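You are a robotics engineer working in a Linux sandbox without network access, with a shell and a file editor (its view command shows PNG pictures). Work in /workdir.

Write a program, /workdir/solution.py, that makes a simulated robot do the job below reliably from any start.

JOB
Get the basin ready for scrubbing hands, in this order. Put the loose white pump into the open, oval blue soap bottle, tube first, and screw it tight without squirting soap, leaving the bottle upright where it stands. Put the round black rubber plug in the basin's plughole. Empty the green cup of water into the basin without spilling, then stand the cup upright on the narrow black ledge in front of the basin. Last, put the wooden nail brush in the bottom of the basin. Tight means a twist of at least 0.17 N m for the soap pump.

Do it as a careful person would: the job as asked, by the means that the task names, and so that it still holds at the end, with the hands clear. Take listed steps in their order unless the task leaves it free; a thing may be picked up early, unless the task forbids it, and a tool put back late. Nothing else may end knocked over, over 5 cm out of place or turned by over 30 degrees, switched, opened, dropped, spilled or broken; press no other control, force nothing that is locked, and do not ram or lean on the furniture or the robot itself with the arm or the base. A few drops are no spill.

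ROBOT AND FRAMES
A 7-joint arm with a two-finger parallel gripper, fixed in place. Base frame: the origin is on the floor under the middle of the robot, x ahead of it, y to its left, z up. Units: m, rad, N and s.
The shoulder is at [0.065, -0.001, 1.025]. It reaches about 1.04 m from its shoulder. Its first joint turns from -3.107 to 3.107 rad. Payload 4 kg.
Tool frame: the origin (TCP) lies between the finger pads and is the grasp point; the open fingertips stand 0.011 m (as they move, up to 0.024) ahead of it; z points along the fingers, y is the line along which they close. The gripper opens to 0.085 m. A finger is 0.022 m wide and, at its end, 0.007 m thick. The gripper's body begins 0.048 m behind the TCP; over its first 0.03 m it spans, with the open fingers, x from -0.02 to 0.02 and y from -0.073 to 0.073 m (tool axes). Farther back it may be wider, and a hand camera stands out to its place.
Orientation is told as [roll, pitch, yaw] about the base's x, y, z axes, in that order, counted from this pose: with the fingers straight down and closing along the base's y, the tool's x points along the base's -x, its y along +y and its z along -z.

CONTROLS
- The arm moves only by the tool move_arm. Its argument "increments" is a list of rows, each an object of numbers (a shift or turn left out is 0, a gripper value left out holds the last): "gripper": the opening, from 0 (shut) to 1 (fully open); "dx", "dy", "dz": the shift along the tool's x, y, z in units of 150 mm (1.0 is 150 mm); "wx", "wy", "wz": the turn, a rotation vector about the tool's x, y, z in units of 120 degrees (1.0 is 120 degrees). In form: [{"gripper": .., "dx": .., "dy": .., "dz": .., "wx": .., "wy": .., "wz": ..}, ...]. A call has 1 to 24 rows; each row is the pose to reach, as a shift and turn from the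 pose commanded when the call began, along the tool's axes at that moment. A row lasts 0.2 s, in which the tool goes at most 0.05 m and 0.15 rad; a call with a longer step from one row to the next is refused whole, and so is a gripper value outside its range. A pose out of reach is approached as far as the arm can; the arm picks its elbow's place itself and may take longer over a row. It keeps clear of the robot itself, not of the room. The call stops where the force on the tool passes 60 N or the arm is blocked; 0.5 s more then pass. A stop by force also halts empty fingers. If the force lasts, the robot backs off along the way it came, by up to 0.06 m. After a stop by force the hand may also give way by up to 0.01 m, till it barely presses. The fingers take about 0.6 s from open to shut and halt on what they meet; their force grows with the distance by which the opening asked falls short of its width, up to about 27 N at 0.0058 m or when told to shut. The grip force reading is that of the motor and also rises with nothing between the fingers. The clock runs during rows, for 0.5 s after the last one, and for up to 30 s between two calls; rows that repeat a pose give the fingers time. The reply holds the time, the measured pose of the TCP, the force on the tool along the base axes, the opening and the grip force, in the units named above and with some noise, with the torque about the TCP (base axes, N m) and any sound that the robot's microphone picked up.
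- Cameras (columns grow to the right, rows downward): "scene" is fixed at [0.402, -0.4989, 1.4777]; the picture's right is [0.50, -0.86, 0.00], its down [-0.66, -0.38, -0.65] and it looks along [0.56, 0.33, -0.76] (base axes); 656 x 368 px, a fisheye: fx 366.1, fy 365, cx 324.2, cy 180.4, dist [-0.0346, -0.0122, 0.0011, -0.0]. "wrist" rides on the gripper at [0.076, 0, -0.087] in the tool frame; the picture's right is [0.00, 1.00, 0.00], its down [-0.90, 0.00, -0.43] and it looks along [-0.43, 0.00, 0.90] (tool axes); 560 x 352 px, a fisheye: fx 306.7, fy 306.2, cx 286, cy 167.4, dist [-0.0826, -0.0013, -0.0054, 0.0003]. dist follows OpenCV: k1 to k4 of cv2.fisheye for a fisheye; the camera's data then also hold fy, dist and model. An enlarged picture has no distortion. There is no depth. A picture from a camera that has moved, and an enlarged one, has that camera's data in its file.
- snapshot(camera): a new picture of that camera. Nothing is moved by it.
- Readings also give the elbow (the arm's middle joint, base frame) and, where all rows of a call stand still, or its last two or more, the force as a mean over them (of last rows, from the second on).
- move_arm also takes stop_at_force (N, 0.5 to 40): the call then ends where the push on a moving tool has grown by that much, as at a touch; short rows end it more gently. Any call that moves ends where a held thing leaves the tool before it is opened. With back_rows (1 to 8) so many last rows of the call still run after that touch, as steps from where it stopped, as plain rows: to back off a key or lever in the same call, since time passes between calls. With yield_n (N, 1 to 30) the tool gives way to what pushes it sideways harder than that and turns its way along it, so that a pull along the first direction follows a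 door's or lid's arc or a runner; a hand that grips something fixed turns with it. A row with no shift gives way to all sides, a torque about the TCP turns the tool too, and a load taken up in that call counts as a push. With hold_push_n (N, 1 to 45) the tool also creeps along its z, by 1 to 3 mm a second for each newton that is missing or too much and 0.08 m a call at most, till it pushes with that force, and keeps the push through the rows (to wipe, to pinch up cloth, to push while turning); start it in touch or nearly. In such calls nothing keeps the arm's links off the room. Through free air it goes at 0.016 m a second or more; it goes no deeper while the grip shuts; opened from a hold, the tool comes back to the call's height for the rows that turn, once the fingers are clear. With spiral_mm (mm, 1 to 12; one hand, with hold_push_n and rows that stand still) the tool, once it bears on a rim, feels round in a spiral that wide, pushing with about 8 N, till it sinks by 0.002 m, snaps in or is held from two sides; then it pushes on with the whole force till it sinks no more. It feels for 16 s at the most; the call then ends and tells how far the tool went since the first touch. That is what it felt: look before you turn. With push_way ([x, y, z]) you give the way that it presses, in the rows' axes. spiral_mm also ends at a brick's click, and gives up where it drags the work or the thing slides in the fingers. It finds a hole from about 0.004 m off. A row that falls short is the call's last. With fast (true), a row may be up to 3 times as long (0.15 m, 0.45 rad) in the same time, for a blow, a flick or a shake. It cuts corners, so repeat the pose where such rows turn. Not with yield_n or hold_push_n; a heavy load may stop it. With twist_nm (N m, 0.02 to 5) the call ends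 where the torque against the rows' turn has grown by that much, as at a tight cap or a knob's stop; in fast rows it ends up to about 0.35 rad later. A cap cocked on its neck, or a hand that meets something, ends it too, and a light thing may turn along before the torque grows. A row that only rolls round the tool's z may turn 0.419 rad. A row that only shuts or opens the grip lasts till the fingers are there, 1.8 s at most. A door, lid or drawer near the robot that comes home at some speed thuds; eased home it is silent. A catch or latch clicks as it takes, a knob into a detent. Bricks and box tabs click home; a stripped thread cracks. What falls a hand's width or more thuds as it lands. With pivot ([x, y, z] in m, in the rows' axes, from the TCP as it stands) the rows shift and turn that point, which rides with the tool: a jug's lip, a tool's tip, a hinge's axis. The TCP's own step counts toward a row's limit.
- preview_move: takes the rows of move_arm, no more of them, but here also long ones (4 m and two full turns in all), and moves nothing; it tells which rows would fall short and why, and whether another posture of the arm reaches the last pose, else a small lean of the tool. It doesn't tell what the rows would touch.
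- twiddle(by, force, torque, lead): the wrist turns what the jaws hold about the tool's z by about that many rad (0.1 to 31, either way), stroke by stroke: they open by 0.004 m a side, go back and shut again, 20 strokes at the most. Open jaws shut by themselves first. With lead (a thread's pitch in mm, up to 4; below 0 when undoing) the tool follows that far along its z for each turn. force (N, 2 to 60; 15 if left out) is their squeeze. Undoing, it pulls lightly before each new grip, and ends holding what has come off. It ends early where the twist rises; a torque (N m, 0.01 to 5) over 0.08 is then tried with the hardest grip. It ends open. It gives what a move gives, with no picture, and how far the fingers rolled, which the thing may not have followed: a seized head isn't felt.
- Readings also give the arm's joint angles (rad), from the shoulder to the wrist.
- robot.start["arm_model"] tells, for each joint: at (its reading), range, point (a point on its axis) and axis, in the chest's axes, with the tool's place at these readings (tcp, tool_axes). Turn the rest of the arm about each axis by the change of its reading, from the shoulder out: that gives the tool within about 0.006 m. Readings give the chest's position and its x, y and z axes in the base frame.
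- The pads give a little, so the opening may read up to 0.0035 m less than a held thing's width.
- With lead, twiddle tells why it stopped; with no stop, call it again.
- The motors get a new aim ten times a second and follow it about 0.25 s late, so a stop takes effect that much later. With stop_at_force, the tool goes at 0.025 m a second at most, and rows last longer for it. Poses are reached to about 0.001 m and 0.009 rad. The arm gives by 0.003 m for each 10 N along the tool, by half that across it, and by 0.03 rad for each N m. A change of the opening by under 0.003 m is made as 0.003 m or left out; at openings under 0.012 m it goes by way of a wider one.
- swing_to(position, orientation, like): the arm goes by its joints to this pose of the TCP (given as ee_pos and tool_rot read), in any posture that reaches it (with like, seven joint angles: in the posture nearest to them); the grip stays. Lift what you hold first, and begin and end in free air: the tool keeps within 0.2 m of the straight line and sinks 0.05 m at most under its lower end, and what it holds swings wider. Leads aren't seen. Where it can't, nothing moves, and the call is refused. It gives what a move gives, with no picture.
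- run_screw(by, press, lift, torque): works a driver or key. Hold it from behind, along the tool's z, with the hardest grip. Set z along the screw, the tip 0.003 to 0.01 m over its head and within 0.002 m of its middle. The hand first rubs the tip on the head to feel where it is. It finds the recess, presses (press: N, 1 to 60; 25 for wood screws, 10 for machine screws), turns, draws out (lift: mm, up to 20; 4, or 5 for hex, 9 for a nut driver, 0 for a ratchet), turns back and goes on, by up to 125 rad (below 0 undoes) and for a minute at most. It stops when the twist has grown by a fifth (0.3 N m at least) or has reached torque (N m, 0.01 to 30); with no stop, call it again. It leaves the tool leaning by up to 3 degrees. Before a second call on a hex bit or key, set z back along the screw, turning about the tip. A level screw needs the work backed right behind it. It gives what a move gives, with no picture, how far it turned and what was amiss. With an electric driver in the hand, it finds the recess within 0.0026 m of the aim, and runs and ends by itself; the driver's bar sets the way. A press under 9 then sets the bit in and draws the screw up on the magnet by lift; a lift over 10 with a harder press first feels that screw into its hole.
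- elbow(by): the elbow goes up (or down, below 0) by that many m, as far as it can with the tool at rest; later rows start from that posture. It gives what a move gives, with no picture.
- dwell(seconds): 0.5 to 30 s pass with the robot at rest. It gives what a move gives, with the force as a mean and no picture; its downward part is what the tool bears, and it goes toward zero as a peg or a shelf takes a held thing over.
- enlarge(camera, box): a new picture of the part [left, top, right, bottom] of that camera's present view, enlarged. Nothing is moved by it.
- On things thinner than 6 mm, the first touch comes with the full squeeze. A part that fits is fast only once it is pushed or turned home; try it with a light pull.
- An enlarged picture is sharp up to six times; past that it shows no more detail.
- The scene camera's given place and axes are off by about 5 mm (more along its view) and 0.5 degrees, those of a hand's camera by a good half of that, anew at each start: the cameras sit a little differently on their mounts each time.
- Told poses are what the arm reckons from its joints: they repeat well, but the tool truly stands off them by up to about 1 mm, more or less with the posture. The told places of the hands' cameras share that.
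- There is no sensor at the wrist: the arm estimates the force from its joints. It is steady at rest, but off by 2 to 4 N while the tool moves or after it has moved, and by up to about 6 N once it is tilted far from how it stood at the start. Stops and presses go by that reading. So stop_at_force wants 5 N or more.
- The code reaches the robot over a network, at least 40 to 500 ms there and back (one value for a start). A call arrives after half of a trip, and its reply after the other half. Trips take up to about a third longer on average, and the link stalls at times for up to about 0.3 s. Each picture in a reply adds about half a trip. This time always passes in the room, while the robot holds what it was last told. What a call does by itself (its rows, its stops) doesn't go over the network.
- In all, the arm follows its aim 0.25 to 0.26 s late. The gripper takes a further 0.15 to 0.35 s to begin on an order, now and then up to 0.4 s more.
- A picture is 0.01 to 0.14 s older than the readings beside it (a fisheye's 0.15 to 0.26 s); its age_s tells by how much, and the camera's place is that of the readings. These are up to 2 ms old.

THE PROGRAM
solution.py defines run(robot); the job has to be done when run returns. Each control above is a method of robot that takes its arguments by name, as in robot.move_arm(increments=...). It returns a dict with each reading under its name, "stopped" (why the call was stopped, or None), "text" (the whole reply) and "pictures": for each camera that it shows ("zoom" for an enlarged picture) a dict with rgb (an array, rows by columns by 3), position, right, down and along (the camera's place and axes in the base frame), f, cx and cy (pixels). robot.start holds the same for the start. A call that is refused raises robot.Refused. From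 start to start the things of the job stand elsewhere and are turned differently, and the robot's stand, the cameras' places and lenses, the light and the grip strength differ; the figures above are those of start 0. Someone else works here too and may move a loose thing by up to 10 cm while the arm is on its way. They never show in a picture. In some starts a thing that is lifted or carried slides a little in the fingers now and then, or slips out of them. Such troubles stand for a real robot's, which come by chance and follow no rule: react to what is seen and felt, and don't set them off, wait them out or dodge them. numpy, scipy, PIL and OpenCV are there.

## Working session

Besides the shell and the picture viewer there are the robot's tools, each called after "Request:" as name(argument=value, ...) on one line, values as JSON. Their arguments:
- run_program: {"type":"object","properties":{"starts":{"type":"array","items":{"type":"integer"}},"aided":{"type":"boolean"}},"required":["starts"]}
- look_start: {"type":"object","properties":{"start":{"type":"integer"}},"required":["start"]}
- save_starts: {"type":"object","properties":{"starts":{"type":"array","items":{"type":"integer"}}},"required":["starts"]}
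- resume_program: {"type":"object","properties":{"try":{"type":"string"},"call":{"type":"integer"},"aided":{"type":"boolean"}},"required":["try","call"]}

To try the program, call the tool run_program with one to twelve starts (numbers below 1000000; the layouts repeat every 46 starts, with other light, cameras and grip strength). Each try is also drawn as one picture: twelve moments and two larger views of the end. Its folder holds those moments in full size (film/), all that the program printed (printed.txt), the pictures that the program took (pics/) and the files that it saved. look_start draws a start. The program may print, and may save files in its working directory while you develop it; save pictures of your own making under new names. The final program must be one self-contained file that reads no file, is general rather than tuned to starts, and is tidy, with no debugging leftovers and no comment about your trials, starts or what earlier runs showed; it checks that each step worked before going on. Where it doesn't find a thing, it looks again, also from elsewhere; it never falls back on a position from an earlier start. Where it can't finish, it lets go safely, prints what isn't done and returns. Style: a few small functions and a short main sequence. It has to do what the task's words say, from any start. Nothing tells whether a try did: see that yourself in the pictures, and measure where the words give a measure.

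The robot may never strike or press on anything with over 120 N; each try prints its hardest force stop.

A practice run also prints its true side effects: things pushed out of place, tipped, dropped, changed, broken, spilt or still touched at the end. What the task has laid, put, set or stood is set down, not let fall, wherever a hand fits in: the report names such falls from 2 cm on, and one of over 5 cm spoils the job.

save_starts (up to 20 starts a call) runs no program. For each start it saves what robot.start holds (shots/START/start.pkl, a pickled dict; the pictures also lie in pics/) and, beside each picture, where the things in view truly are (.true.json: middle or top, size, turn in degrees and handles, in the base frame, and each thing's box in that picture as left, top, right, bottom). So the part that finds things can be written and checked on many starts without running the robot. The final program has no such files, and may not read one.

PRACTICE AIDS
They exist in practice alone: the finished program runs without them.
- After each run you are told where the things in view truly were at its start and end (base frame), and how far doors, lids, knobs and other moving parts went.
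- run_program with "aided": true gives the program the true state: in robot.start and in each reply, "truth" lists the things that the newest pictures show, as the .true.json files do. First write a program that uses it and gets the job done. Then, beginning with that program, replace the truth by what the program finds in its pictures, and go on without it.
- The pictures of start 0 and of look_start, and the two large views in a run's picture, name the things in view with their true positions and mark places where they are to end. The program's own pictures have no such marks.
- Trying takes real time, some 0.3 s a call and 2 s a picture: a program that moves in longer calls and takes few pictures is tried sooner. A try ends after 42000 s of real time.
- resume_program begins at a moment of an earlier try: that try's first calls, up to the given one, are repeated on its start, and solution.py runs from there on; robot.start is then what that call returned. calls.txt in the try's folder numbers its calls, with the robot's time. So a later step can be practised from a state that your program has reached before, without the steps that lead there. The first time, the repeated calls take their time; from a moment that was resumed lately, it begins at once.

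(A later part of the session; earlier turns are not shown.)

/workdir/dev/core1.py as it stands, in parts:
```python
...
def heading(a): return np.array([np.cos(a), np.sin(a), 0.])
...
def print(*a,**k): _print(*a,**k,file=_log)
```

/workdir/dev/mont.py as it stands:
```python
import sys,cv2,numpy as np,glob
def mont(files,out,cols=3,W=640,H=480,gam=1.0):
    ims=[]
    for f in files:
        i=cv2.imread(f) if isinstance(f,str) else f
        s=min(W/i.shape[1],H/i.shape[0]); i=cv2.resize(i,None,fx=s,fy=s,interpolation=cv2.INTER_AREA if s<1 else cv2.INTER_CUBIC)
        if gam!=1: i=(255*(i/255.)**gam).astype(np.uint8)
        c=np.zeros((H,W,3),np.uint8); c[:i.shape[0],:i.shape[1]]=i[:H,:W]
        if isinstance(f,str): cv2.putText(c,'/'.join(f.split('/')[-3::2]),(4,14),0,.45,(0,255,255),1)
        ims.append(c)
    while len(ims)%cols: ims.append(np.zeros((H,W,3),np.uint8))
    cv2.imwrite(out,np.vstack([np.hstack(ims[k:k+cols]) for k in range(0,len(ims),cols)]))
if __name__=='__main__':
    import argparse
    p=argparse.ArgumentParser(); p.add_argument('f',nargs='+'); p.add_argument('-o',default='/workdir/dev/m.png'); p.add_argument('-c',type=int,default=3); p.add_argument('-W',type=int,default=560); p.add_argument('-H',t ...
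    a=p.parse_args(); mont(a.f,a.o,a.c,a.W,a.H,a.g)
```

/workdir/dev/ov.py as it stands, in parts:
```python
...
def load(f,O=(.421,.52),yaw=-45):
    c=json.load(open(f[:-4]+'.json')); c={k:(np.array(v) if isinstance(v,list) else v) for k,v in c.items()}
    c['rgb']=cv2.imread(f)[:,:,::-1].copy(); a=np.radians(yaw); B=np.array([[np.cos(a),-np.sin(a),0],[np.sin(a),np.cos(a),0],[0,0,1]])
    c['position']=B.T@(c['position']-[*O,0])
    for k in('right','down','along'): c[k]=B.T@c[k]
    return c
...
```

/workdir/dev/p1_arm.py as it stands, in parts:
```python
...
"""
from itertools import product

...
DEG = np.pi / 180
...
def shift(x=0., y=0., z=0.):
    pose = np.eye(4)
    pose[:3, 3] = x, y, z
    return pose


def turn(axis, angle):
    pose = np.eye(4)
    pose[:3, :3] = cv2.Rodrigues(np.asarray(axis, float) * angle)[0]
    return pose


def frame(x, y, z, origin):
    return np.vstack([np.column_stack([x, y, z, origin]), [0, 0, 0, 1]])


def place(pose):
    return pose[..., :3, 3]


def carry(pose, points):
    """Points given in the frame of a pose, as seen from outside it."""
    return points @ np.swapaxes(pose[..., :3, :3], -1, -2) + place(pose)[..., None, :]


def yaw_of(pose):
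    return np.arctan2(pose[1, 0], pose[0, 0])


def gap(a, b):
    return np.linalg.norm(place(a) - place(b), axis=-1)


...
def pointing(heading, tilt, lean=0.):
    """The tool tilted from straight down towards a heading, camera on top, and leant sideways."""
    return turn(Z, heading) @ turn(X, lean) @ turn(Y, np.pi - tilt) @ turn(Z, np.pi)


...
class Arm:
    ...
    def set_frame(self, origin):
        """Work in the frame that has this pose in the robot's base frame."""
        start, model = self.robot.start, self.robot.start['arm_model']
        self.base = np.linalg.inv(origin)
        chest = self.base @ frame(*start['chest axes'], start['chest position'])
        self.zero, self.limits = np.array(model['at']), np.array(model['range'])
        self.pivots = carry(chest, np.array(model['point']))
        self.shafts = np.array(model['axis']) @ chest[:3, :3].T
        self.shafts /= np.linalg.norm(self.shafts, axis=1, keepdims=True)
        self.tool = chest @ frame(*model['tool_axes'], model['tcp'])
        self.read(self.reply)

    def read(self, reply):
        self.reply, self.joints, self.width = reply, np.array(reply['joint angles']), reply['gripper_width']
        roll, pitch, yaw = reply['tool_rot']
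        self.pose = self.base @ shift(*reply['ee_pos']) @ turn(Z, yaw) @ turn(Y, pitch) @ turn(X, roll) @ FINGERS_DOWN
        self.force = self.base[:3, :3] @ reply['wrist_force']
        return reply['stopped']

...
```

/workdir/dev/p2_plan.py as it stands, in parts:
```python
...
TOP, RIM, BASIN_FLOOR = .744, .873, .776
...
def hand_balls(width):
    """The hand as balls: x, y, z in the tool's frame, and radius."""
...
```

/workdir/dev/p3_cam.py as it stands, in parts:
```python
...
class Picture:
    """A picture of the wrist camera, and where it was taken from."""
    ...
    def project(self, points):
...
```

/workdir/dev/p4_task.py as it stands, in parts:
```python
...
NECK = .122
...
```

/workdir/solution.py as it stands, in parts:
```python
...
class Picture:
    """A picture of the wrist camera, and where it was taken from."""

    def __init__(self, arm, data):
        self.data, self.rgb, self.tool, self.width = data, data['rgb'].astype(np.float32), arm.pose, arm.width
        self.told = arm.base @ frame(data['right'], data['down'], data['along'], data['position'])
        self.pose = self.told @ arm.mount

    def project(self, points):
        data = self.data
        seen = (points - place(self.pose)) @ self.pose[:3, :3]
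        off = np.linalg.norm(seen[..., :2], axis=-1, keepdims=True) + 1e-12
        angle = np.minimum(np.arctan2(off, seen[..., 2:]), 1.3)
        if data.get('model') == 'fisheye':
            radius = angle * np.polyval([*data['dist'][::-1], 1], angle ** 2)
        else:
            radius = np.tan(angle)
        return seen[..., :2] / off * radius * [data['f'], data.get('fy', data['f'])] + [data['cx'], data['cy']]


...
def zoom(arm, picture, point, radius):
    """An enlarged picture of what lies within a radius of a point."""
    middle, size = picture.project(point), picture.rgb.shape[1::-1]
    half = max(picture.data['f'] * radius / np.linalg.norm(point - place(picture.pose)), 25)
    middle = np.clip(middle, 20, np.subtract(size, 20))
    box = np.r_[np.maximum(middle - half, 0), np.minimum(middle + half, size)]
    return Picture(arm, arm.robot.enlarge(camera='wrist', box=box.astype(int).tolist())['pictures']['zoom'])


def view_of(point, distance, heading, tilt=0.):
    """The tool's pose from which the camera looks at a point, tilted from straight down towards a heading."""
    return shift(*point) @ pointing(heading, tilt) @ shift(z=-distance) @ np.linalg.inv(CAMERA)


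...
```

```bash
cd /workdir/dev && cat > dd.py <<'E'
import pickle,glob,numpy as np,cv2
from mont import mont
def sets(pat='026'):
    out={}
    for f in sorted(glob.glob(f'/workdir/runs/{pat}*/data.pkl')):
        D=pickle.load(open(f,'rb'))
        if D['data']: out[f.split('/')[-2]]=D
    return out
def bgr(d): return np.ascontiguousarray(d['rgb'][:,:,::-1])
E
python3 -c "
from dd import *
S=sets(); ims=[]
for k,D in list(S.items())[:9]:
    ims+=[bgr(r['wrist']) for r in D['data'] if r['tag']=='survey']
mont(ims,'m.png',3,560,352)
ims=[]
for k,D in S.items():
    R={}
    for r in D['data']:
        if 'zoom' in r: R.setdefault(r['tag'],bgr(r['zoom']))
    ims.append([R[t] for t in('neck','pump','plug','cup','brush','plughole')])
mont([ims[i][j] for j in range(6) for i in range(9)],'m2.png',9,200,200)
"
```

```text
(no output)
```

View /workdir/dev/m.png

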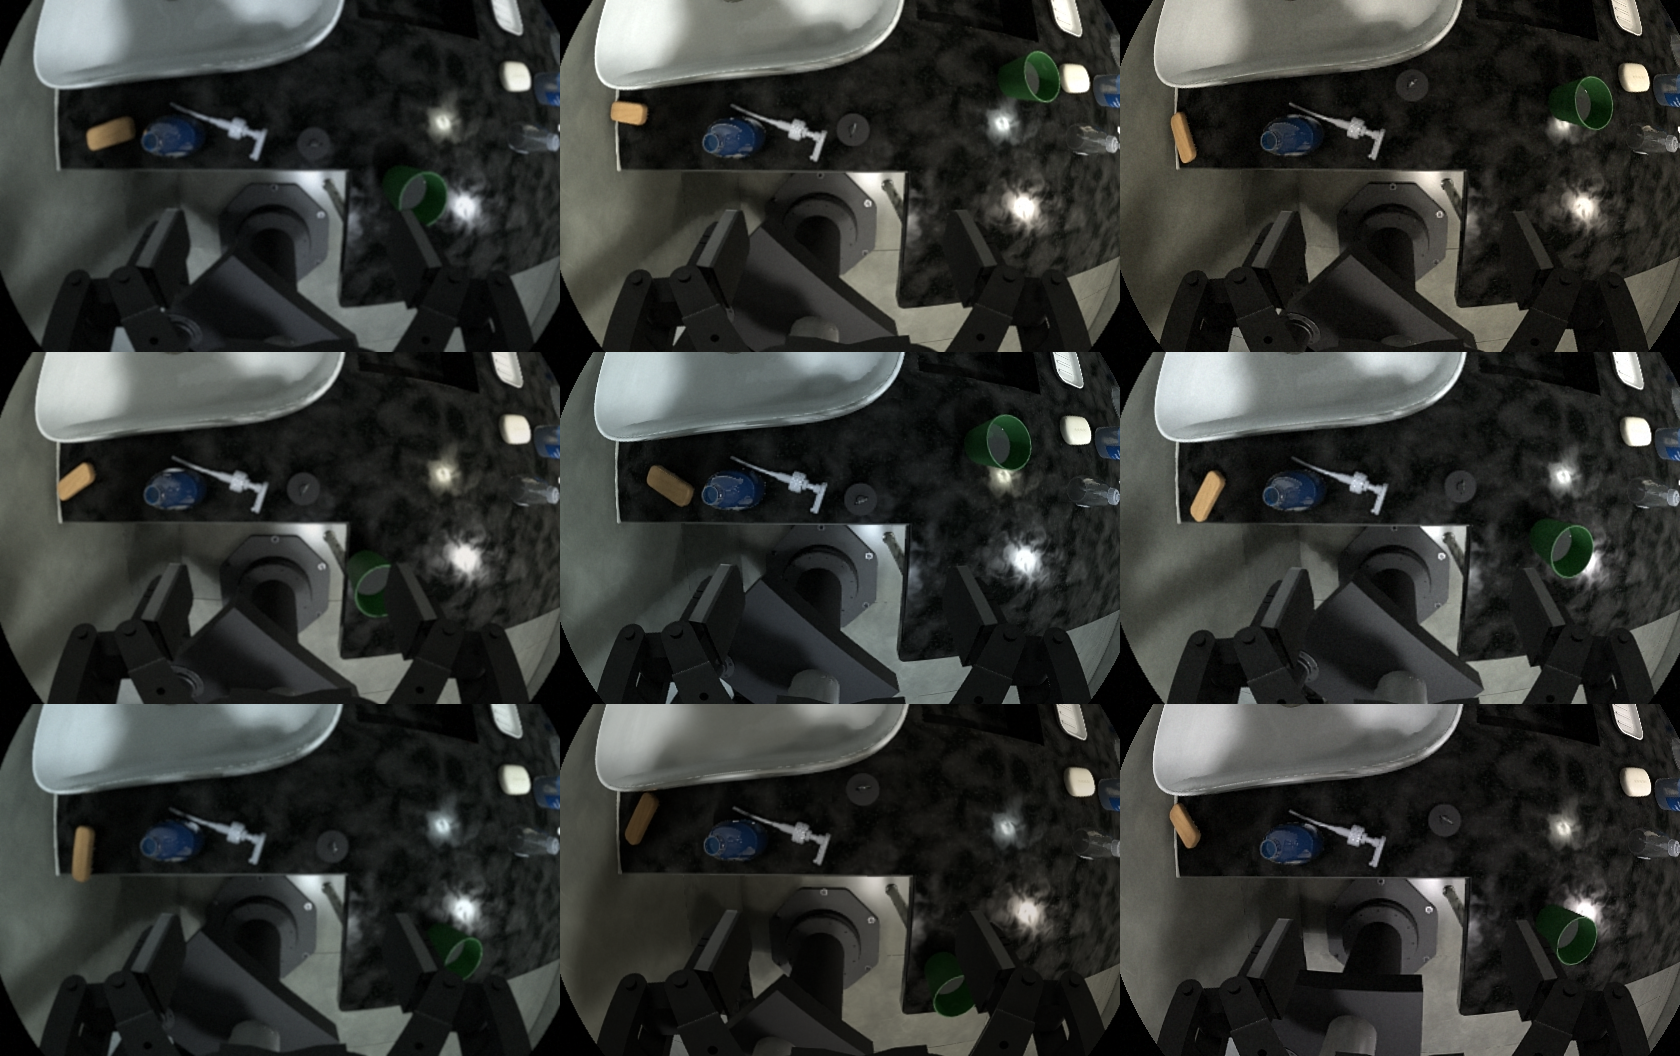

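View /workdir/dev/m2.png

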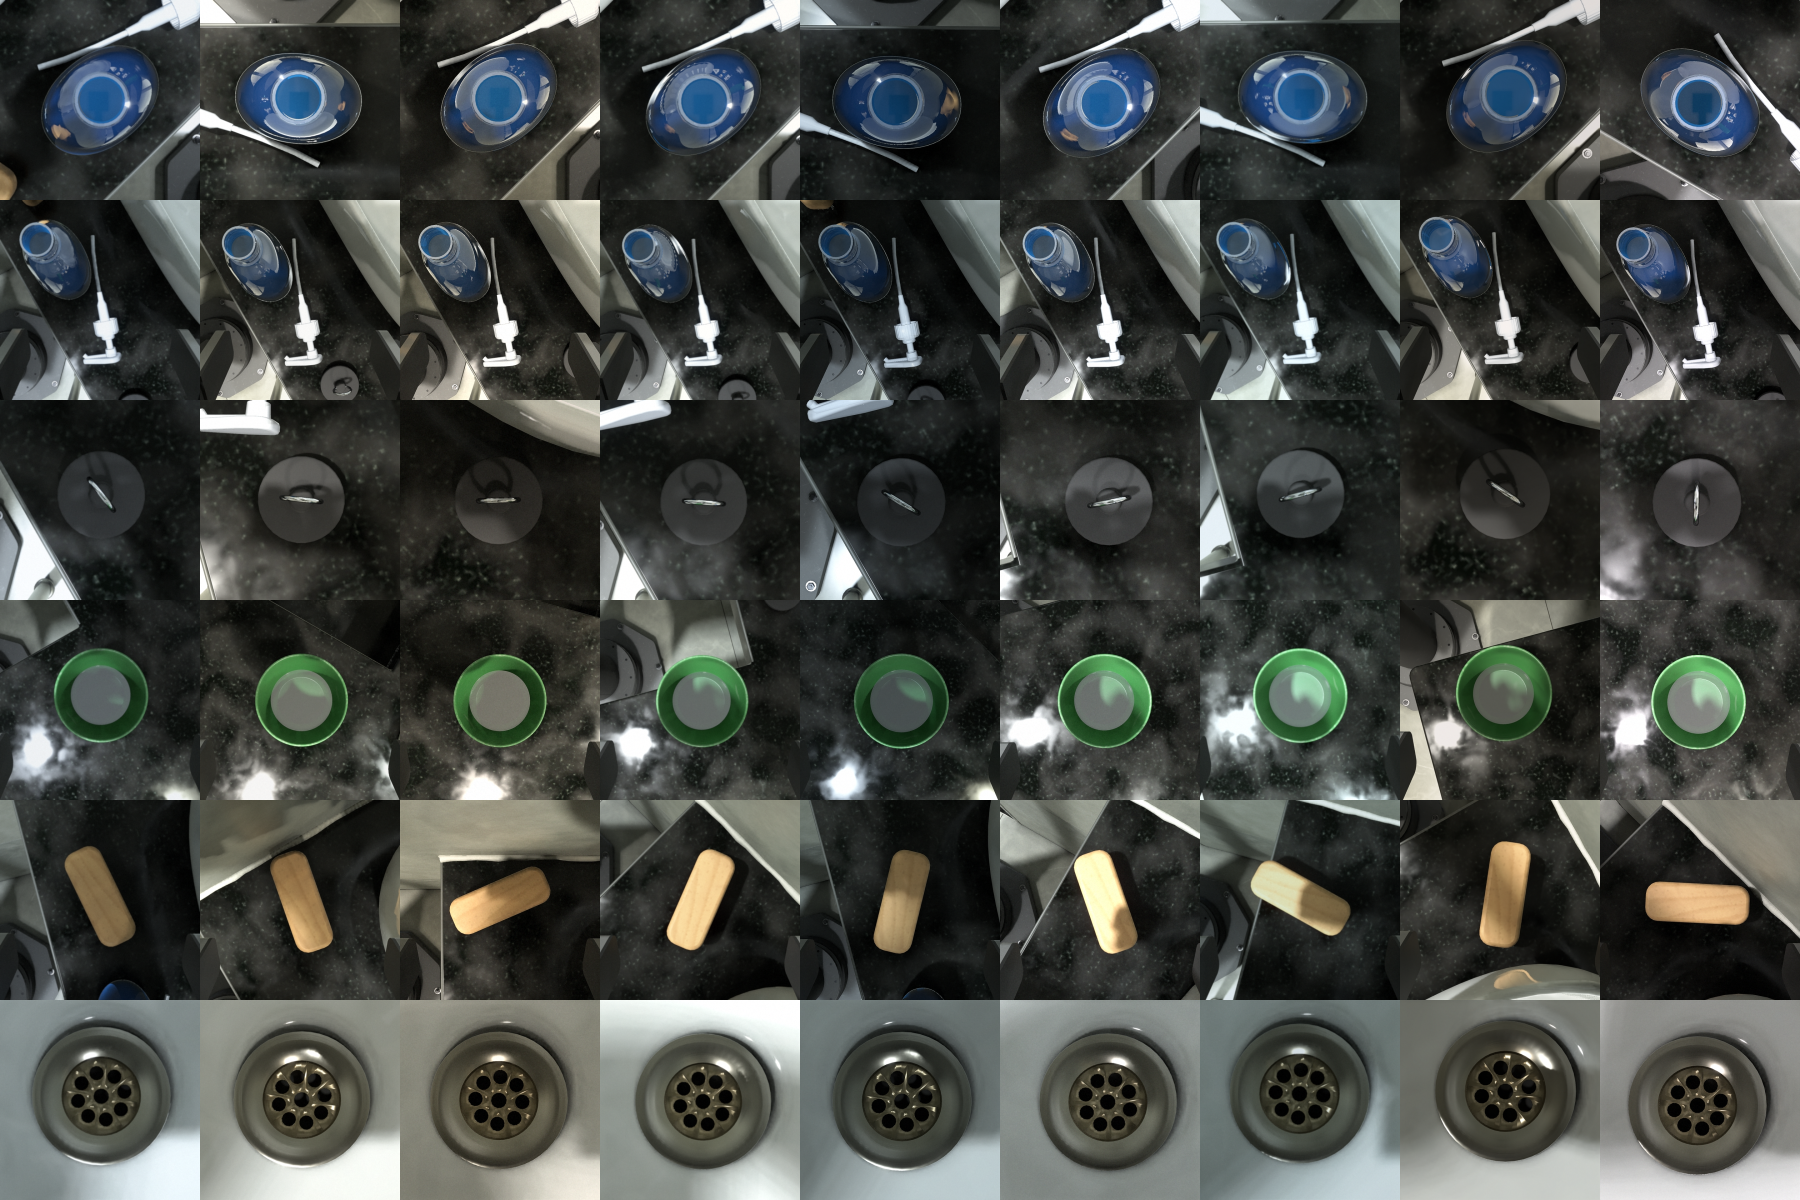

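```bash
cd /workdir/dev && cat > t6.py <<'E'
exec(open('p1_arm.py').read()+open('p2_plan.py').read()+open('p3_cam.py').read())
from dd import *
class A: pass
def pic(D,r,k='zoom'):
    a=A(); a.pose=r['tool']; a.width=r['width']; a.base=D['base']; a.mount=np.eye(4); return Picture(a,r[k])
def plan(p,P,hx,hy,step):
    x,y=np.meshgrid(np.arange(-hx,hx+1e-9,step),np.arange(-hy,hy+1e-9,step)); pts=carry(P,np.c_[x.ravel(),y.ravel(),0*x.ravel()]).reshape(*x.shape,3)
    im=cv2.remap(p.rgb,p.project(pts).astype(np.float32),None,cv2.INTER_LINEAR)
    im=(255*(im[:,:,::-1]/255)**.7).astype(np.uint8).copy()
    g=.01 if hx<.2 else .05
    for v in np.arange(-30,31)*g:
        for w in np.arange(-30,31)*g:
            cv2.circle(im,(int(round((v+hx)/step)),int(round((w+hy)/step))),2 if v==0 or w==0 else 1,(0,0,255),-1)
    return im
if __name__=='__main__':
    D=sets()['026_start105']; T=D['things']; R={r['tag']:r for r in D['data']}
    ims=[plan(pic(D,R['pump']),T['pump']@shift(z=.0145),.085,.05,.0002),plan(pic(D,R['neck']),T['bottle']@shift(z=.06),.05,.04,.0002),plan(pic(D,R['neck']),T['bottle']@shift(z=NECK if 0 else .122),.02,.02,.0001),
    plan(pic(D,R['plughole']),T['plughole']@shift(z=.003),.04,.04,.0002),plan(pic(D,R['basin'],'wrist'),shift(z=RIM),.3,.25,.001),plan(pic(D,R['brush']),T['brush']@shift(z=.03),.06,.04,.0002)]
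    mont(ims,'m.png',2,850,500)
E
python3 t6.py
```

```text
(no output)
```

View /workdir/dev/m.png

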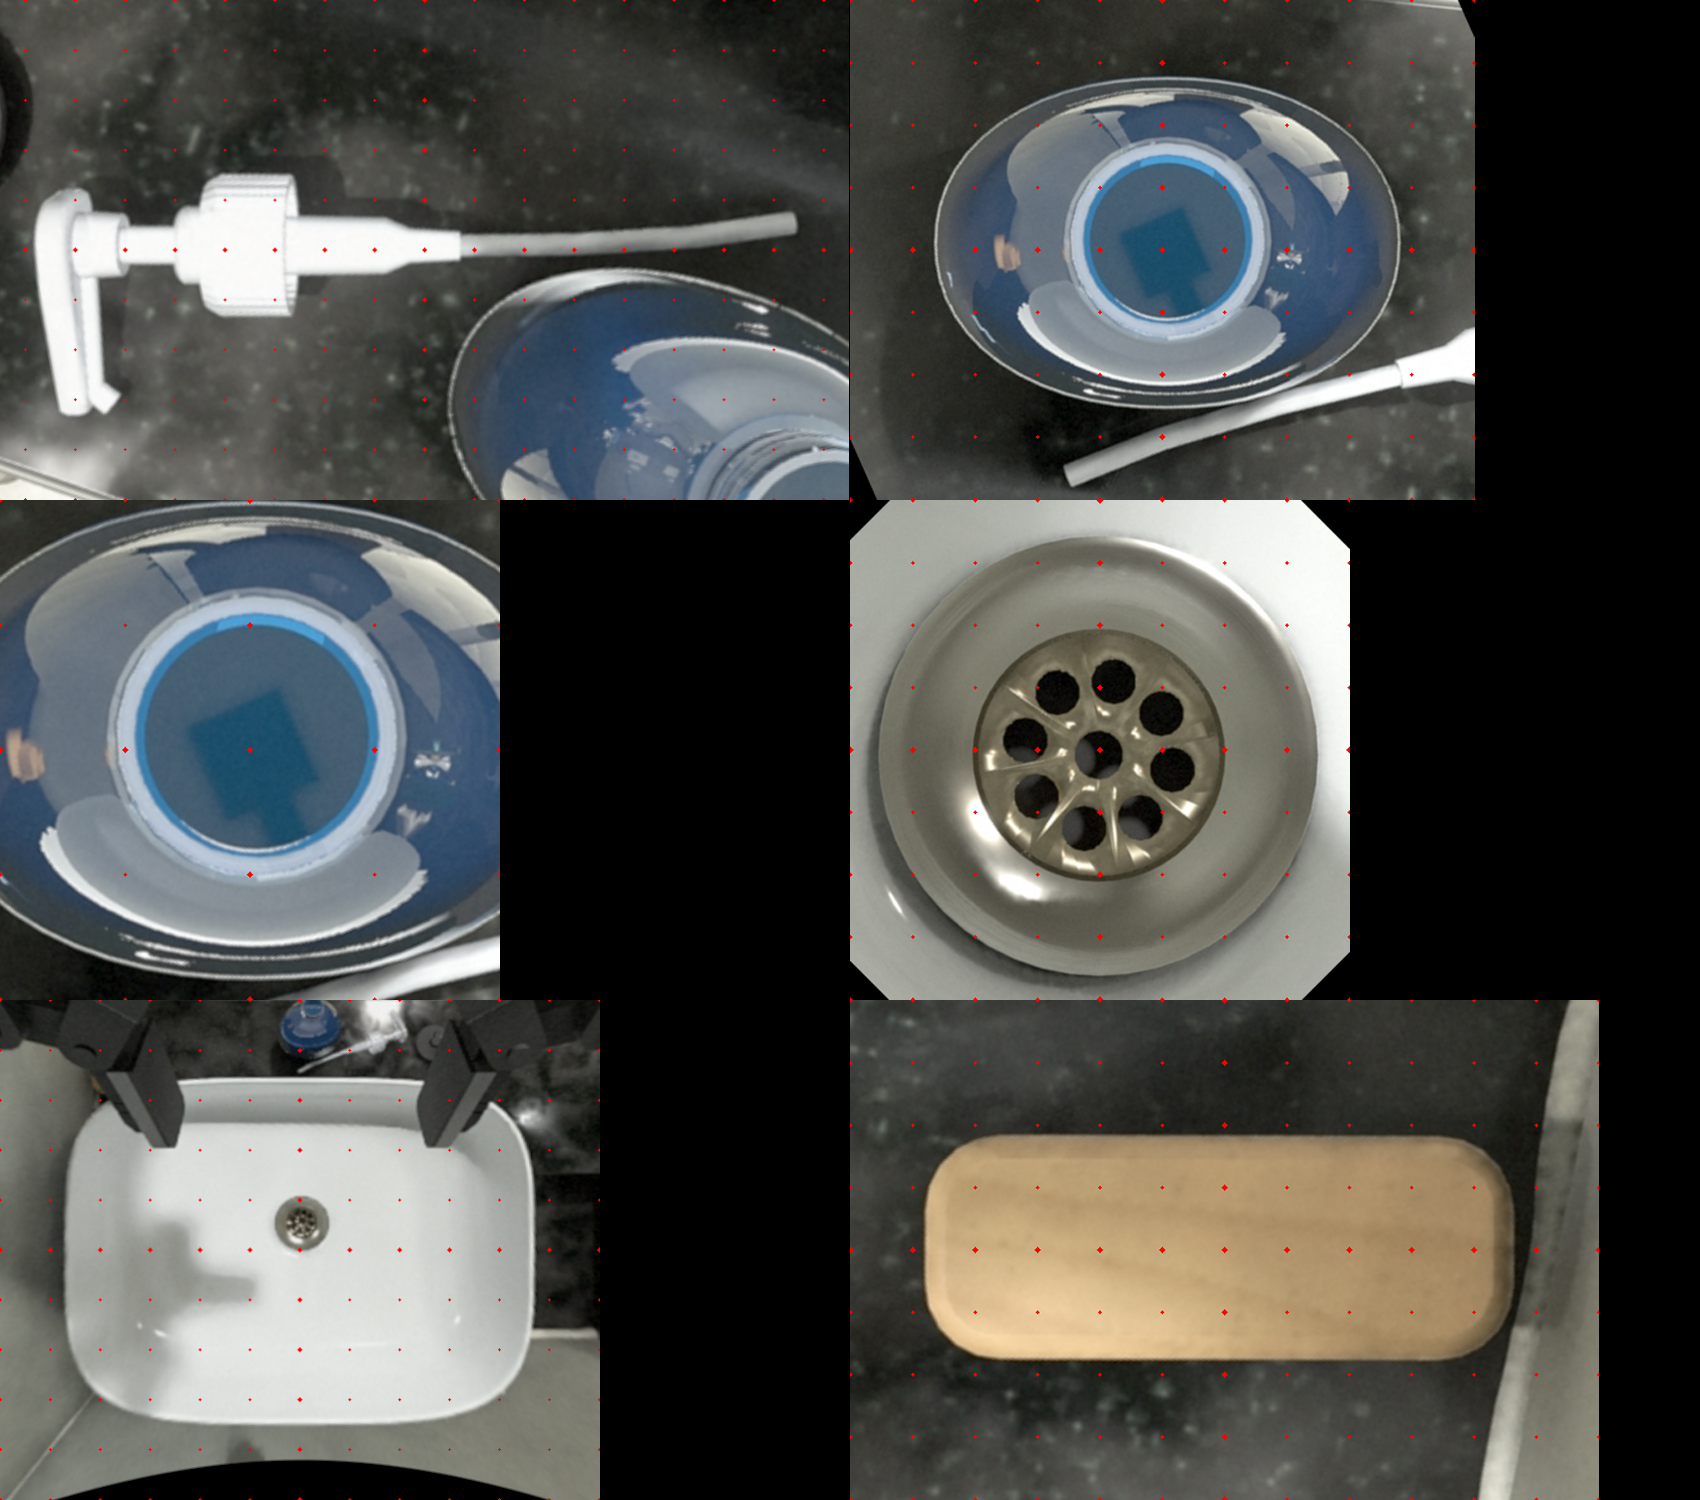

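```bash
cd /workdir/dev && cat > p3_cam.py <<'E'


# ---------------------------------------------------------------- seeing

def oval(length, width, power=2.):
    round_ = np.exp(1j * np.linspace(0, 2 * np.pi, 96, endpoint=False))
    points = np.c_[round_.real, round_.imag]
    return np.sign(points) * np.abs(points) ** (2 / power) * [length, width]


def turned(*profile):
    """The outline of a thing that is round about x, from pairs of x and radius in mm."""
    side = np.array(profile) / 1000
    return np.vstack([side, side[::-1] * [1, -1]])


def rings(*radii):
    return [oval(radius, radius) for radius in radii]


Shape = namedtuple('Shape', 'outlines height symmetry tint')
WHITE, BLUE, GREEN, WOOD, ANY = (1.3, 1.3, 1.3), (-5, 0, 5), (-4, 8, -4), (8, 0, -8), (0, 0, 0)
SHAPES = {  # flat outlines, their height over the thing's foot, the turn after which they repeat, their colour
    'basin': Shape([oval(.236, .174, 4)], RIM - TOP, 180, WHITE),
    'plughole': Shape(rings(.035, .02), .003, 0, ANY),
    'bottle': Shape([oval(.041, .029)], .037, 180, BLUE),
    'neck': Shape(rings(.0113, .0097), .122, 0, ANY),
    'pump': Shape([turned((-77, 10), (-69, 10), (-69, 6.3), (-59.5, 6.3), (-59.5, 3.8), (-50, 3.8), (-50, 7.5),
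                          (-44, 7.5), (-44, 14.2), (-26, 14.2), (-26, 5.7), (-7, 5.7), (-1, 3), (7, 2.8), (7, 2.1),
                          (50, 2.1))], .0145, 360, WHITE),
    'spout': Shape([turned((-11, 7), (-8, 10.5), (8, 10.5), (34, 3.5))], .158, 360, WHITE),
    'plug': Shape(rings(.0235), .012, 0, ANY),
    'ring': Shape([oval(.0095, .0015, 4)], .034, 180, WHITE),
    'cup': Shape(rings(.037), .1, 0, GREEN),
    'brush': Shape([oval(.047, .018, 7)], .03, 180, WOOD)}


def blur(image, sigma):
    return cv2.GaussianBlur(image, (0, 0), sigma)


def edges(image):
    """The direction of edges as the cosine and sine of twice its angle; near 1 in size on a clear edge."""
    down, right = np.gradient(blur(np.atleast_3d(image), .8).reshape(*image.shape[:2], -1), axis=(0, 1))
    field = ((right + 1j * down) ** 2).mean(-1)
    field /= np.sqrt(np.abs(field) * blur(np.abs(field), 2)) + .5
    return [field.real, field.imag]


def stencil(shape, yaw, step):
    """A shape's edges, and its inside less its surroundings, as filters for a picture with that step."""
    half = int(np.linalg.norm(np.vstack(shape.outlines), axis=1).max() / step) + 6
    body = np.zeros((8 * half + 4,) * 2, np.uint8)
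    corners = [(outline @ turn(Z, yaw)[:2, :2].T / step + half) * 4 + 1.5 for outline in shape.outlines]
    cv2.fillPoly(body, [np.round(points * 16).astype(np.int32) for points in corners], 255, shift=4)
    body = cv2.resize(body, None, fx=.25, fy=.25, interpolation=cv2.INTER_AREA).astype(np.float32) / 255
    down, right = np.gradient(body)
    border = (right + 1j * down) ** 2
    border /= np.abs(border).sum()
    around = cv2.dilate(body, np.ones((9, 9))) - body
    return border.real, border.imag, body / body.sum() - around / around.sum()


class Picture:
    """A picture of the wrist camera, and where it was taken from."""

    def __init__(self, arm, data):
        self.data, self.rgb = data, data['rgb'].astype(np.float32)
        self.pose = arm.base @ frame(data['right'], data['down'], data['along'], data['position']) @ arm.mount
        self.free = np.ones(self.rgb.shape[:2], np.float32)
        balls = hand_balls(arm.width)[:20]
        for share in np.linspace(0, 1, 8):
            for ball in balls[:-4] * share + balls[4:] * (1 - share):
                centre = carry(arm.pose, ball[None, :3])[0]
                radius = data['f'] * (ball[3] + .002) / np.linalg.norm(centre - place(self.pose))
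                cv2.circle(self.free, self.project(centre).astype(int).tolist(), int(radius), 0, -1)

    def project(self, points):
        data = self.data
        seen = (points - place(self.pose)) @ self.pose[:3, :3]
        off = np.linalg.norm(seen[..., :2], axis=-1, keepdims=True) + 1e-12
        angle = np.minimum(np.arctan2(off, seen[..., 2:]), 1.3)
        if data.get('model') == 'fisheye':
            radius = angle * np.polyval([*data['dist'][::-1], 1], angle ** 2)
        else:
            radius = np.tan(angle)
        return seen[..., :2] / off * radius * [data['f'], data.get('fy', data['f'])] + [data['cx'], data['cy']]

    def lay_out(self, plane, half, step):
        """The picture as it lies on a pose's x-y plane: its colours, what of it is in view, and its points."""
        x, y = np.meshgrid(*(np.arange(-n, n + 1) * step for n in np.ceil(np.broadcast_to(half, 2) / step)))
        points = carry(plane, np.stack([x, y, 0 * x], -1))
        pixels = self.project(points).astype(np.float32)
        coarser = step * self.data['f'] / gap(plane, self.pose)
        rgb = cv2.remap(blur(self.rgb, coarser / 2.5), pixels, None, cv2.INTER_LINEAR, borderMode=cv2.BORDER_REPLICATE)
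        return rgb, cv2.remap(self.free, pixels, None, cv2.INTER_NEAREST), points


def tint(rgb, colour):
    return np.clip(rgb @ np.float32(colour) / (rgb.sum(-1) + 150), 0, 1)


def match(picture, shape, guess, reach, yaws, step, allowed=None):
    """The mark and pose of a shape's best fit within reach of a guess."""
    size = np.linalg.norm(np.vstack(shape.outlines), axis=1).max() + 7 * step
    rgb, free, points = picture.lay_out(guess @ shift(z=shape.height), np.add(reach, size), step)
    layers = [layer * free for layer in edges(rgb)] + [tint(rgb, shape.tint) * free]
    inner = np.s_[int(size / step):-int(size / step), int(size / step):-int(size / step)]
    penalty = 0 if allowed is None else 9 * ~allowed(points[inner])
    fits = []
    for yaw in yaws:
        marks = sum(cv2.filter2D(layer, -1, kernel) for layer, kernel in zip(layers, stencil(shape, yaw, step)))
        marks = marks[inner] / (1 + any(shape.tint)) - penalty
        best = np.unravel_index(marks.argmax(), marks.shape)
        pose = shift(*points[inner][best] - place(guess)) @ guess @ shift(z=-shape.height) @ turn(Z, yaw)
        fits.append((marks[best], pose))
    return max(fits, key=lambda fit: fit[0])


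def find(picture, name, guess, reach, sweep=None, finest=.0004, allowed=None):
    """Search for a thing round a guess, from coarse to fine; gives how well it fits (1 at best) and its pose."""
    shape = SHAPES[name]
    step = np.linalg.norm(np.vstack(shape.outlines), axis=1).max() / 24
    yaws = np.arange(0, shape.symmetry or 1, 6) * DEG if sweep is None else np.arange(-sweep, sweep + 1, 6) * DEG
    mark, pose = match(picture, shape, guess, reach, yaws, step, allowed)
    spin = 6 * DEG
    while step > max(finest, gap(pose, picture.pose) / picture.data['f']) * 1.4:
        step, spin = step / 2, spin / 2
        mark, pose = match(picture, shape, pose, 4 * step, spin * np.arange(-2, 3) if shape.symmetry else [0], step)
    return mark, pose


def snap(arm):
    return Picture(arm, arm.robot.snapshot(camera='wrist')['pictures']['wrist'])


def zoom(arm, picture, point, radius):
    """An enlarged picture of what lies within a radius of a point."""
    middle, size = picture.project(point), picture.rgb.shape[1::-1]
    half = max(picture.data['f'] * radius / np.linalg.norm(point - place(picture.pose)), 25)
    middle = np.clip(middle, 20, np.subtract(size, 20))
    box = np.r_[np.maximum(middle - half, 0), np.minimum(middle + half, size)]
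    return Picture(arm, arm.robot.enlarge(camera='wrist', box=box.astype(int).tolist())['pictures']['zoom'])


CAMERA = shift(.076, 0, -.087) @ turn(Y, -25.5 * DEG)


def view_of(point, distance, heading, tilt=0.):
    """The tool's pose from which the camera looks at a point, tilted from straight down towards a heading."""
    return shift(*point) @ pointing(heading, tilt) @ shift(z=-distance) @ np.linalg.inv(CAMERA)
E
sed -i 's/^from itertools import product/from collections import namedtuple\nfrom itertools import product/; /^from scipy import ndimage, optimize/d' p1_arm.py
sed -i 's/pose = shift(\*points\[inner\]\[best\] - place(guess)) @ guess @ shift(z=-shape.height) @ turn(Z, yaw)/pose = shift(*points[inner][best] - place(guess)) @ guess @ shift(z=-shape.height) @ turn(Z, yaw)/' p3_cam.py
cat > t7.py <<'E'
from t6 import *
import time,sys
np.set_printoptions(precision=1,suppress=True,linewidth=200)
def err(P,T,sym): 
    return '%5.1f %5.1f %4.0f'%(*(place(P)-place(T))[:2]*1000,((yaw_of(P)-yaw_of(T))/DEG+sym/2)%sym-sym/2 if sym else 0)
if __name__=='__main__':
  S=sets()
  for tag,name,tn,k,reach,fin in [('neck','neck','bottle','zoom',.015,.0001),('neck','bottle','bottle','zoom',.015,.0004),('pump','pump','pump','zoom',.02,.0004),('plug','plug','plug','zoom',.02,.0003),('plug','ring','plug','zoom',.003,.0003),('cup','cup','cup','zoom',.02,.0004),('brush','brush','brush','zoom',.02,.0004),('plughole','plughole','plughole','zoom',.015,.0003)]:
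    print('==',name)
    for key,D in S.items():
        out=[]; t=time.time()
        for r in D['data']:
            if r['tag']==tag:
                T=D['things'][tn]; m,P=find(pic(D,r,k),name,shift(*place(T))@shift(reach/3,-reach/4),reach,finest=fin); out.append('%.2f %s'%(m,err(P,T,SHAPES[name].symmetry)))
        print(key[-3:],' | '.join(out),'%.2fs'%((time.time()-t)/len(out)))
E
python3 t7.py
```

```text
== neck
100 1.05   0.8  -0.2    0 | 1.09   0.1   1.0    0 | 1.06  -3.2   1.0    0 | 1.04  -3.0  -1.4    0 0.03s
105 0.96   1.2  -1.2    0 | 1.11   1.0   0.5    0 | 1.04   0.3  -0.2    0 | 1.04   0.5  -1.2    0 0.03s
110 1.03  -0.2   1.7    0 | 1.05  -1.1   1.4    0 | 1.07  -0.2  -1.2    0 | 1.04   1.5  -1.2    0 0.03s
115 1.04   1.0  -0.9    0 | 1.09   1.2  -0.5    0 | 1.07   0.3   1.2    0 | 1.02  -1.1   0.0    0 0.03s
120 0.91   2.6   0.5    0 | 0.91   0.3   0.3    0 | 1.00   1.2  -1.2    0 | 1.00   2.4  -0.2    0 0.03s
125 0.93   0.3  -2.1    0 | 1.05   2.4  -0.2    0 | 1.15   1.0   4.7    0 | 1.10  -3.0   4.0    0 0.04s
135 1.00   0.3  -1.6    0 | 1.06  -1.1   1.7    0 | 1.04  -2.5  -0.9    0 | 1.01  -0.9  -1.9    0 0.03s
140 0.79   5.0   0.5    0 | 0.77   5.0   1.7    0 | 0.87  -4.7   3.8    0 | 0.85  -5.6  -1.4    0 0.03s
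145 0.96  -0.2  -1.9    0 | 0.96  -0.2  -1.9    0 | 0.96   1.5  -1.6    0 | 0.94   2.6   0.5    0 0.03s
== bottle
100 0.69   0.2   0.7    8 | 0.65  -0.4   3.0    3 | 0.61  -4.9   0.0   -8 | 0.66  -2.0  -1.2   -6 0.27s
105 0.71   2.0  -1.0   -6 | 0.71   0.8  -0.2   -3 | 0.65   0.6  -1.0   -3 | 0.63   1.6  -1.0   -6 0.27s
110 0.69  -1.8   1.3   -6 | 0.67  -1.8   1.3   -6 | 0.59  -1.5  -2.0   -6 | 0.70   1.3  -1.6   -6 0.23s
115 0.68   1.1  -1.4    3 | 0.72   0.9  -0.2   -4 | 0.67  -0.2   1.3   -4 | 0.75  -1.7  -0.1   -4 0.23s
120 0.67   3.7   1.3   -6 | 0.63  -1.0   1.0    2 | 0.61   0.4   0.5    0 | 0.59   0.9   1.3    2 0.23s
125 0.72   1.5  -1.4   -6 | 0.70   1.6  -1.1   -8 | 0.67   0.0   3.9   -6 | 0.69  -4.2   4.1   -8 0.24s
135 0.69  -0.9  -1.7    4 | 0.72  -0.1   3.1   -6 | 0.68  -2.6  -0.0   -6 | 0.64  -2.7  -1.7    4 0.24s
140 0.68   7.4   0.6    0 | 0.67   7.4   2.3    0 | 0.63  -6.1   4.9    0 | 0.69  -7.2  -0.5   -2 0.31s
145 0.68   1.2  -1.6   -4 | 0.69   1.2  -1.6   -4 | 0.70   2.4  -1.9   -9 | 0.67   2.2   1.8    0 0.24s
== pump
100 0.61  -1.3   2.0   -0 0.67s
105 0.64   0.4   0.9   -0 0.66s
110 0.65  -0.2  -0.4   -0 1.12s
115 0.64   1.1   1.6   -0 0.65s
120 0.67   2.3   0.3   -0 0.80s
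125 0.62   3.9   3.0   -0 0.64s
135 0.60  -2.5   1.7   -0 0.64s
140 0.61   0.0   3.7   -1 0.68s
145 0.64   2.5  -2.5   -1 0.71s
== plug
100 0.98  -2.6   1.4    0 0.06s
105 0.62  -1.2   0.9    0 0.06s
110 0.55  -1.4  -0.6    0 0.05s
115 0.55   1.3   0.1    0 0.06s
120 1.26   0.8  -0.1    0 0.06s
125 0.89   1.8   4.1    0 0.06s
135 1.17  -3.1   0.6    0 0.06s
140 1.08  -0.7   4.1    0 0.06s
145 1.25   0.3  -2.6    0 0.06s
== ring
100 0.48  -1.8   1.2    4 0.12s
105 0.39  -1.4  -0.8   -3 0.11s
110 0.43  -1.8  -1.5    1 0.12s
115 0.42   2.2   1.6   -2 0.11s
120 0.47   1.8   0.4    1 0.12s
125 0.37   1.4   2.4    3 0.11s
135 0.28  -2.2  -2.3    5 0.13s
140 0.29   2.6  -3.9   37 0.11s
145 0.42  -2.2  -1.5    2 0.12s
== cup
100 0.84  -2.6   2.3    0 0.05s
105 0.59  -0.3   1.2    0 0.06s
110 0.71  -0.7   0.4    0 0.08s
115 0.56  -0.3   1.2    0 0.06s
120 0.82   0.5   0.0    0 0.06s
125 0.87   1.7   3.1    0 0.05s
135 0.81  -3.4   0.8    0 0.06s
140 0.65  -4.1   5.0    0 0.06s
145 0.87   0.5  -1.9    0 0.05s
== brush
100 0.96  -2.9   1.1   -0 0.32s
105 0.94   0.9   0.4    1 0.24s
110 0.90  -0.5  -1.7   -0 0.23s
115 0.85  -0.1   0.1   -1 0.24s
120 0.96   1.3   0.1   -0 0.23s
125 0.71  -1.0   4.7    0 0.26s
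135 0.78  -2.3  -0.8    0 0.33s
140 0.76  -6.4  -3.5   -1 0.46s
145 0.96   3.6  -0.6    0 0.28s
== plughole
100 0.96  -1.6   2.4    0 0.05s
105 0.99  -0.1   1.0    0 0.05s
110 0.95  -0.8  -0.8    0 0.05s
115 1.23   0.3   1.4    0 0.05s
120 0.77  -0.1   0.6    0 0.06s
125 0.80   1.4   3.9    0 0.10s
135 0.79  -3.4   2.1    0 0.08s
140 0.60  -1.9   2.1    0 0.07s
145 0.78   2.1  -0.8    0 0.10s
```

```bash
cd /workdir/dev && cat > t8.py <<'E'
from t7 import *
S=sets()
for key,D in S.items():
    T=D['things']; R=[r for r in D['data'] if r['tag']=='neck']; ps=[pic(D,r) for r in R]
    F=np.array([place(find(p,'neck',T['bottle'],.015,finest=.0001)[1])[:2] for p in ps])
    A=np.vstack([np.c_[np.eye(2),-p.pose[:2,:2]] for p in ps]); x=np.linalg.lstsq(A,F.ravel(),rcond=None)[0]
    print(key[-3:],'head',[int(yaw_of(r['tool'])/DEG) for r in R],'neck err',(x[:2]-place(T['bottle'])[:2])*1000,'mount',x[2:]*1000,'res',(A@x-F.ravel())*1000)
    out=[]
    for tag in('pump','plug','cup','brush','plughole'):
        r=[r for r in D['data'] if r['tag']==tag][0]; p=pic(D,r); p.pose=p.pose@shift(*x[2:]); m,P=find(p,tag,T[tag],.015); out.append(err(P,T[tag],SHAPES[tag].symmetry))
    print('     ',' | '.join(out))
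E
python3 t8.py
```

```text
100 head [44, 75, -179, -104] neck err [-1.4 -0.3] mount [-1.2  1.6] res [-0.2  0.1  0.   0.   0.2  0.1 -0.1 -0.2]
       -0.4   0.1   -1 |  -1.9  -0.3    0 |  -1.6   0.5    0 |  -2.0  -0.4    0 |  -1.5   0.4    0
105 head [-90, 90, 179, -119] neck err [ 1.1 -0.2] mount [-0.   0.9] res [-0.1  0.1  0.1  0.1 -0.  -0.2  0.1 -0. ]
        1.4   0.4    0 |  -0.5   0.2    0 |   0.6   0.5    0 |   1.5  -0.3    0 |   0.4   0.4    0
110 head [45, 74, 179, -104] neck err [0.3 0.1] mount [1.4 0.8] res [-0.1  0.1  0.2 -0.  -0.1 -0.2 -0.   0.1]
        1.4   0.4   -1 |   0.4  -0.3    0 |   1.1   0.1    0 |   0.2  -0.5    0 |   0.4   0.0    0
115 head [45, 75, -179, -104] neck err [ 0.  -0.1] mount [-1.2  0. ] res [ 0.  -0.1  0.   0.  -0.1 -0.1  0.1  0.1]
        0.6   0.6   -1 |   0.1  -0.7    0 |  -0.4   0.0    0 |   0.7  -0.3    0 |   0.4   0.0    0
120 head [-89, 90, -179, -119] neck err [1.4 0.3] mount [ 1.2 -0.1] res [-0.1 -0.1 -0.1  0.   0.1  0.1  0.1 -0. ]
        2.6   1.2   -1 |   1.3   0.7    0 |   1.4   0.9    0 |   1.4   1.5   -2 |   0.7   1.5    0
125 head [45, 90, 179, -104] neck err [-0.6  1.5] mount [-3.  -1.7] res [-0.1  0.1  0.1  0.1  0.2 -0.1 -0.2 -0.1]
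        0.8   1.0    0 |  -0.9   1.5    0 |  -0.6   0.5    0 |  -1.1   1.0    0 |  -1.1   1.5    0
135 head [-90, 90, -179, -119] neck err [-0.6 -0.1] mount [0.8 1.7] res [-0.2 -0.1 -0.1  0.1  0.2  0.1  0.1 -0.1]
       -0.8   1.5   -1 |  -1.5   1.0    0 |  -1.6   1.1    0 |  -1.0   0.2    0 |  -1.5   1.8    0
140 head [45, 59, -179, -120] neck err [-0.2  0.1] mount [-3.7  4.1] res [ 0.  -0.1 -0.1  0.1  0.2 -0.  -0.2 -0.1]
        1.5  -1.8    0 |  -0.7  -1.6    0 |  -2.1  -1.0    0 |  -1.2  -1.6    0 |   2.2  -1.5    0
145 head [119, 119, 179, -119] neck err [0.5 0. ] mount [ 1.6 -1.2] res [-0.1 -0.  -0.1 -0.   0.3  0.2 -0.1 -0.2]
        2.4  -0.4   -1 |  -0.3  -0.4    0 |   0.0   0.0    0 |   1.8  -0.4    0 |   0.7   0.7    0
```

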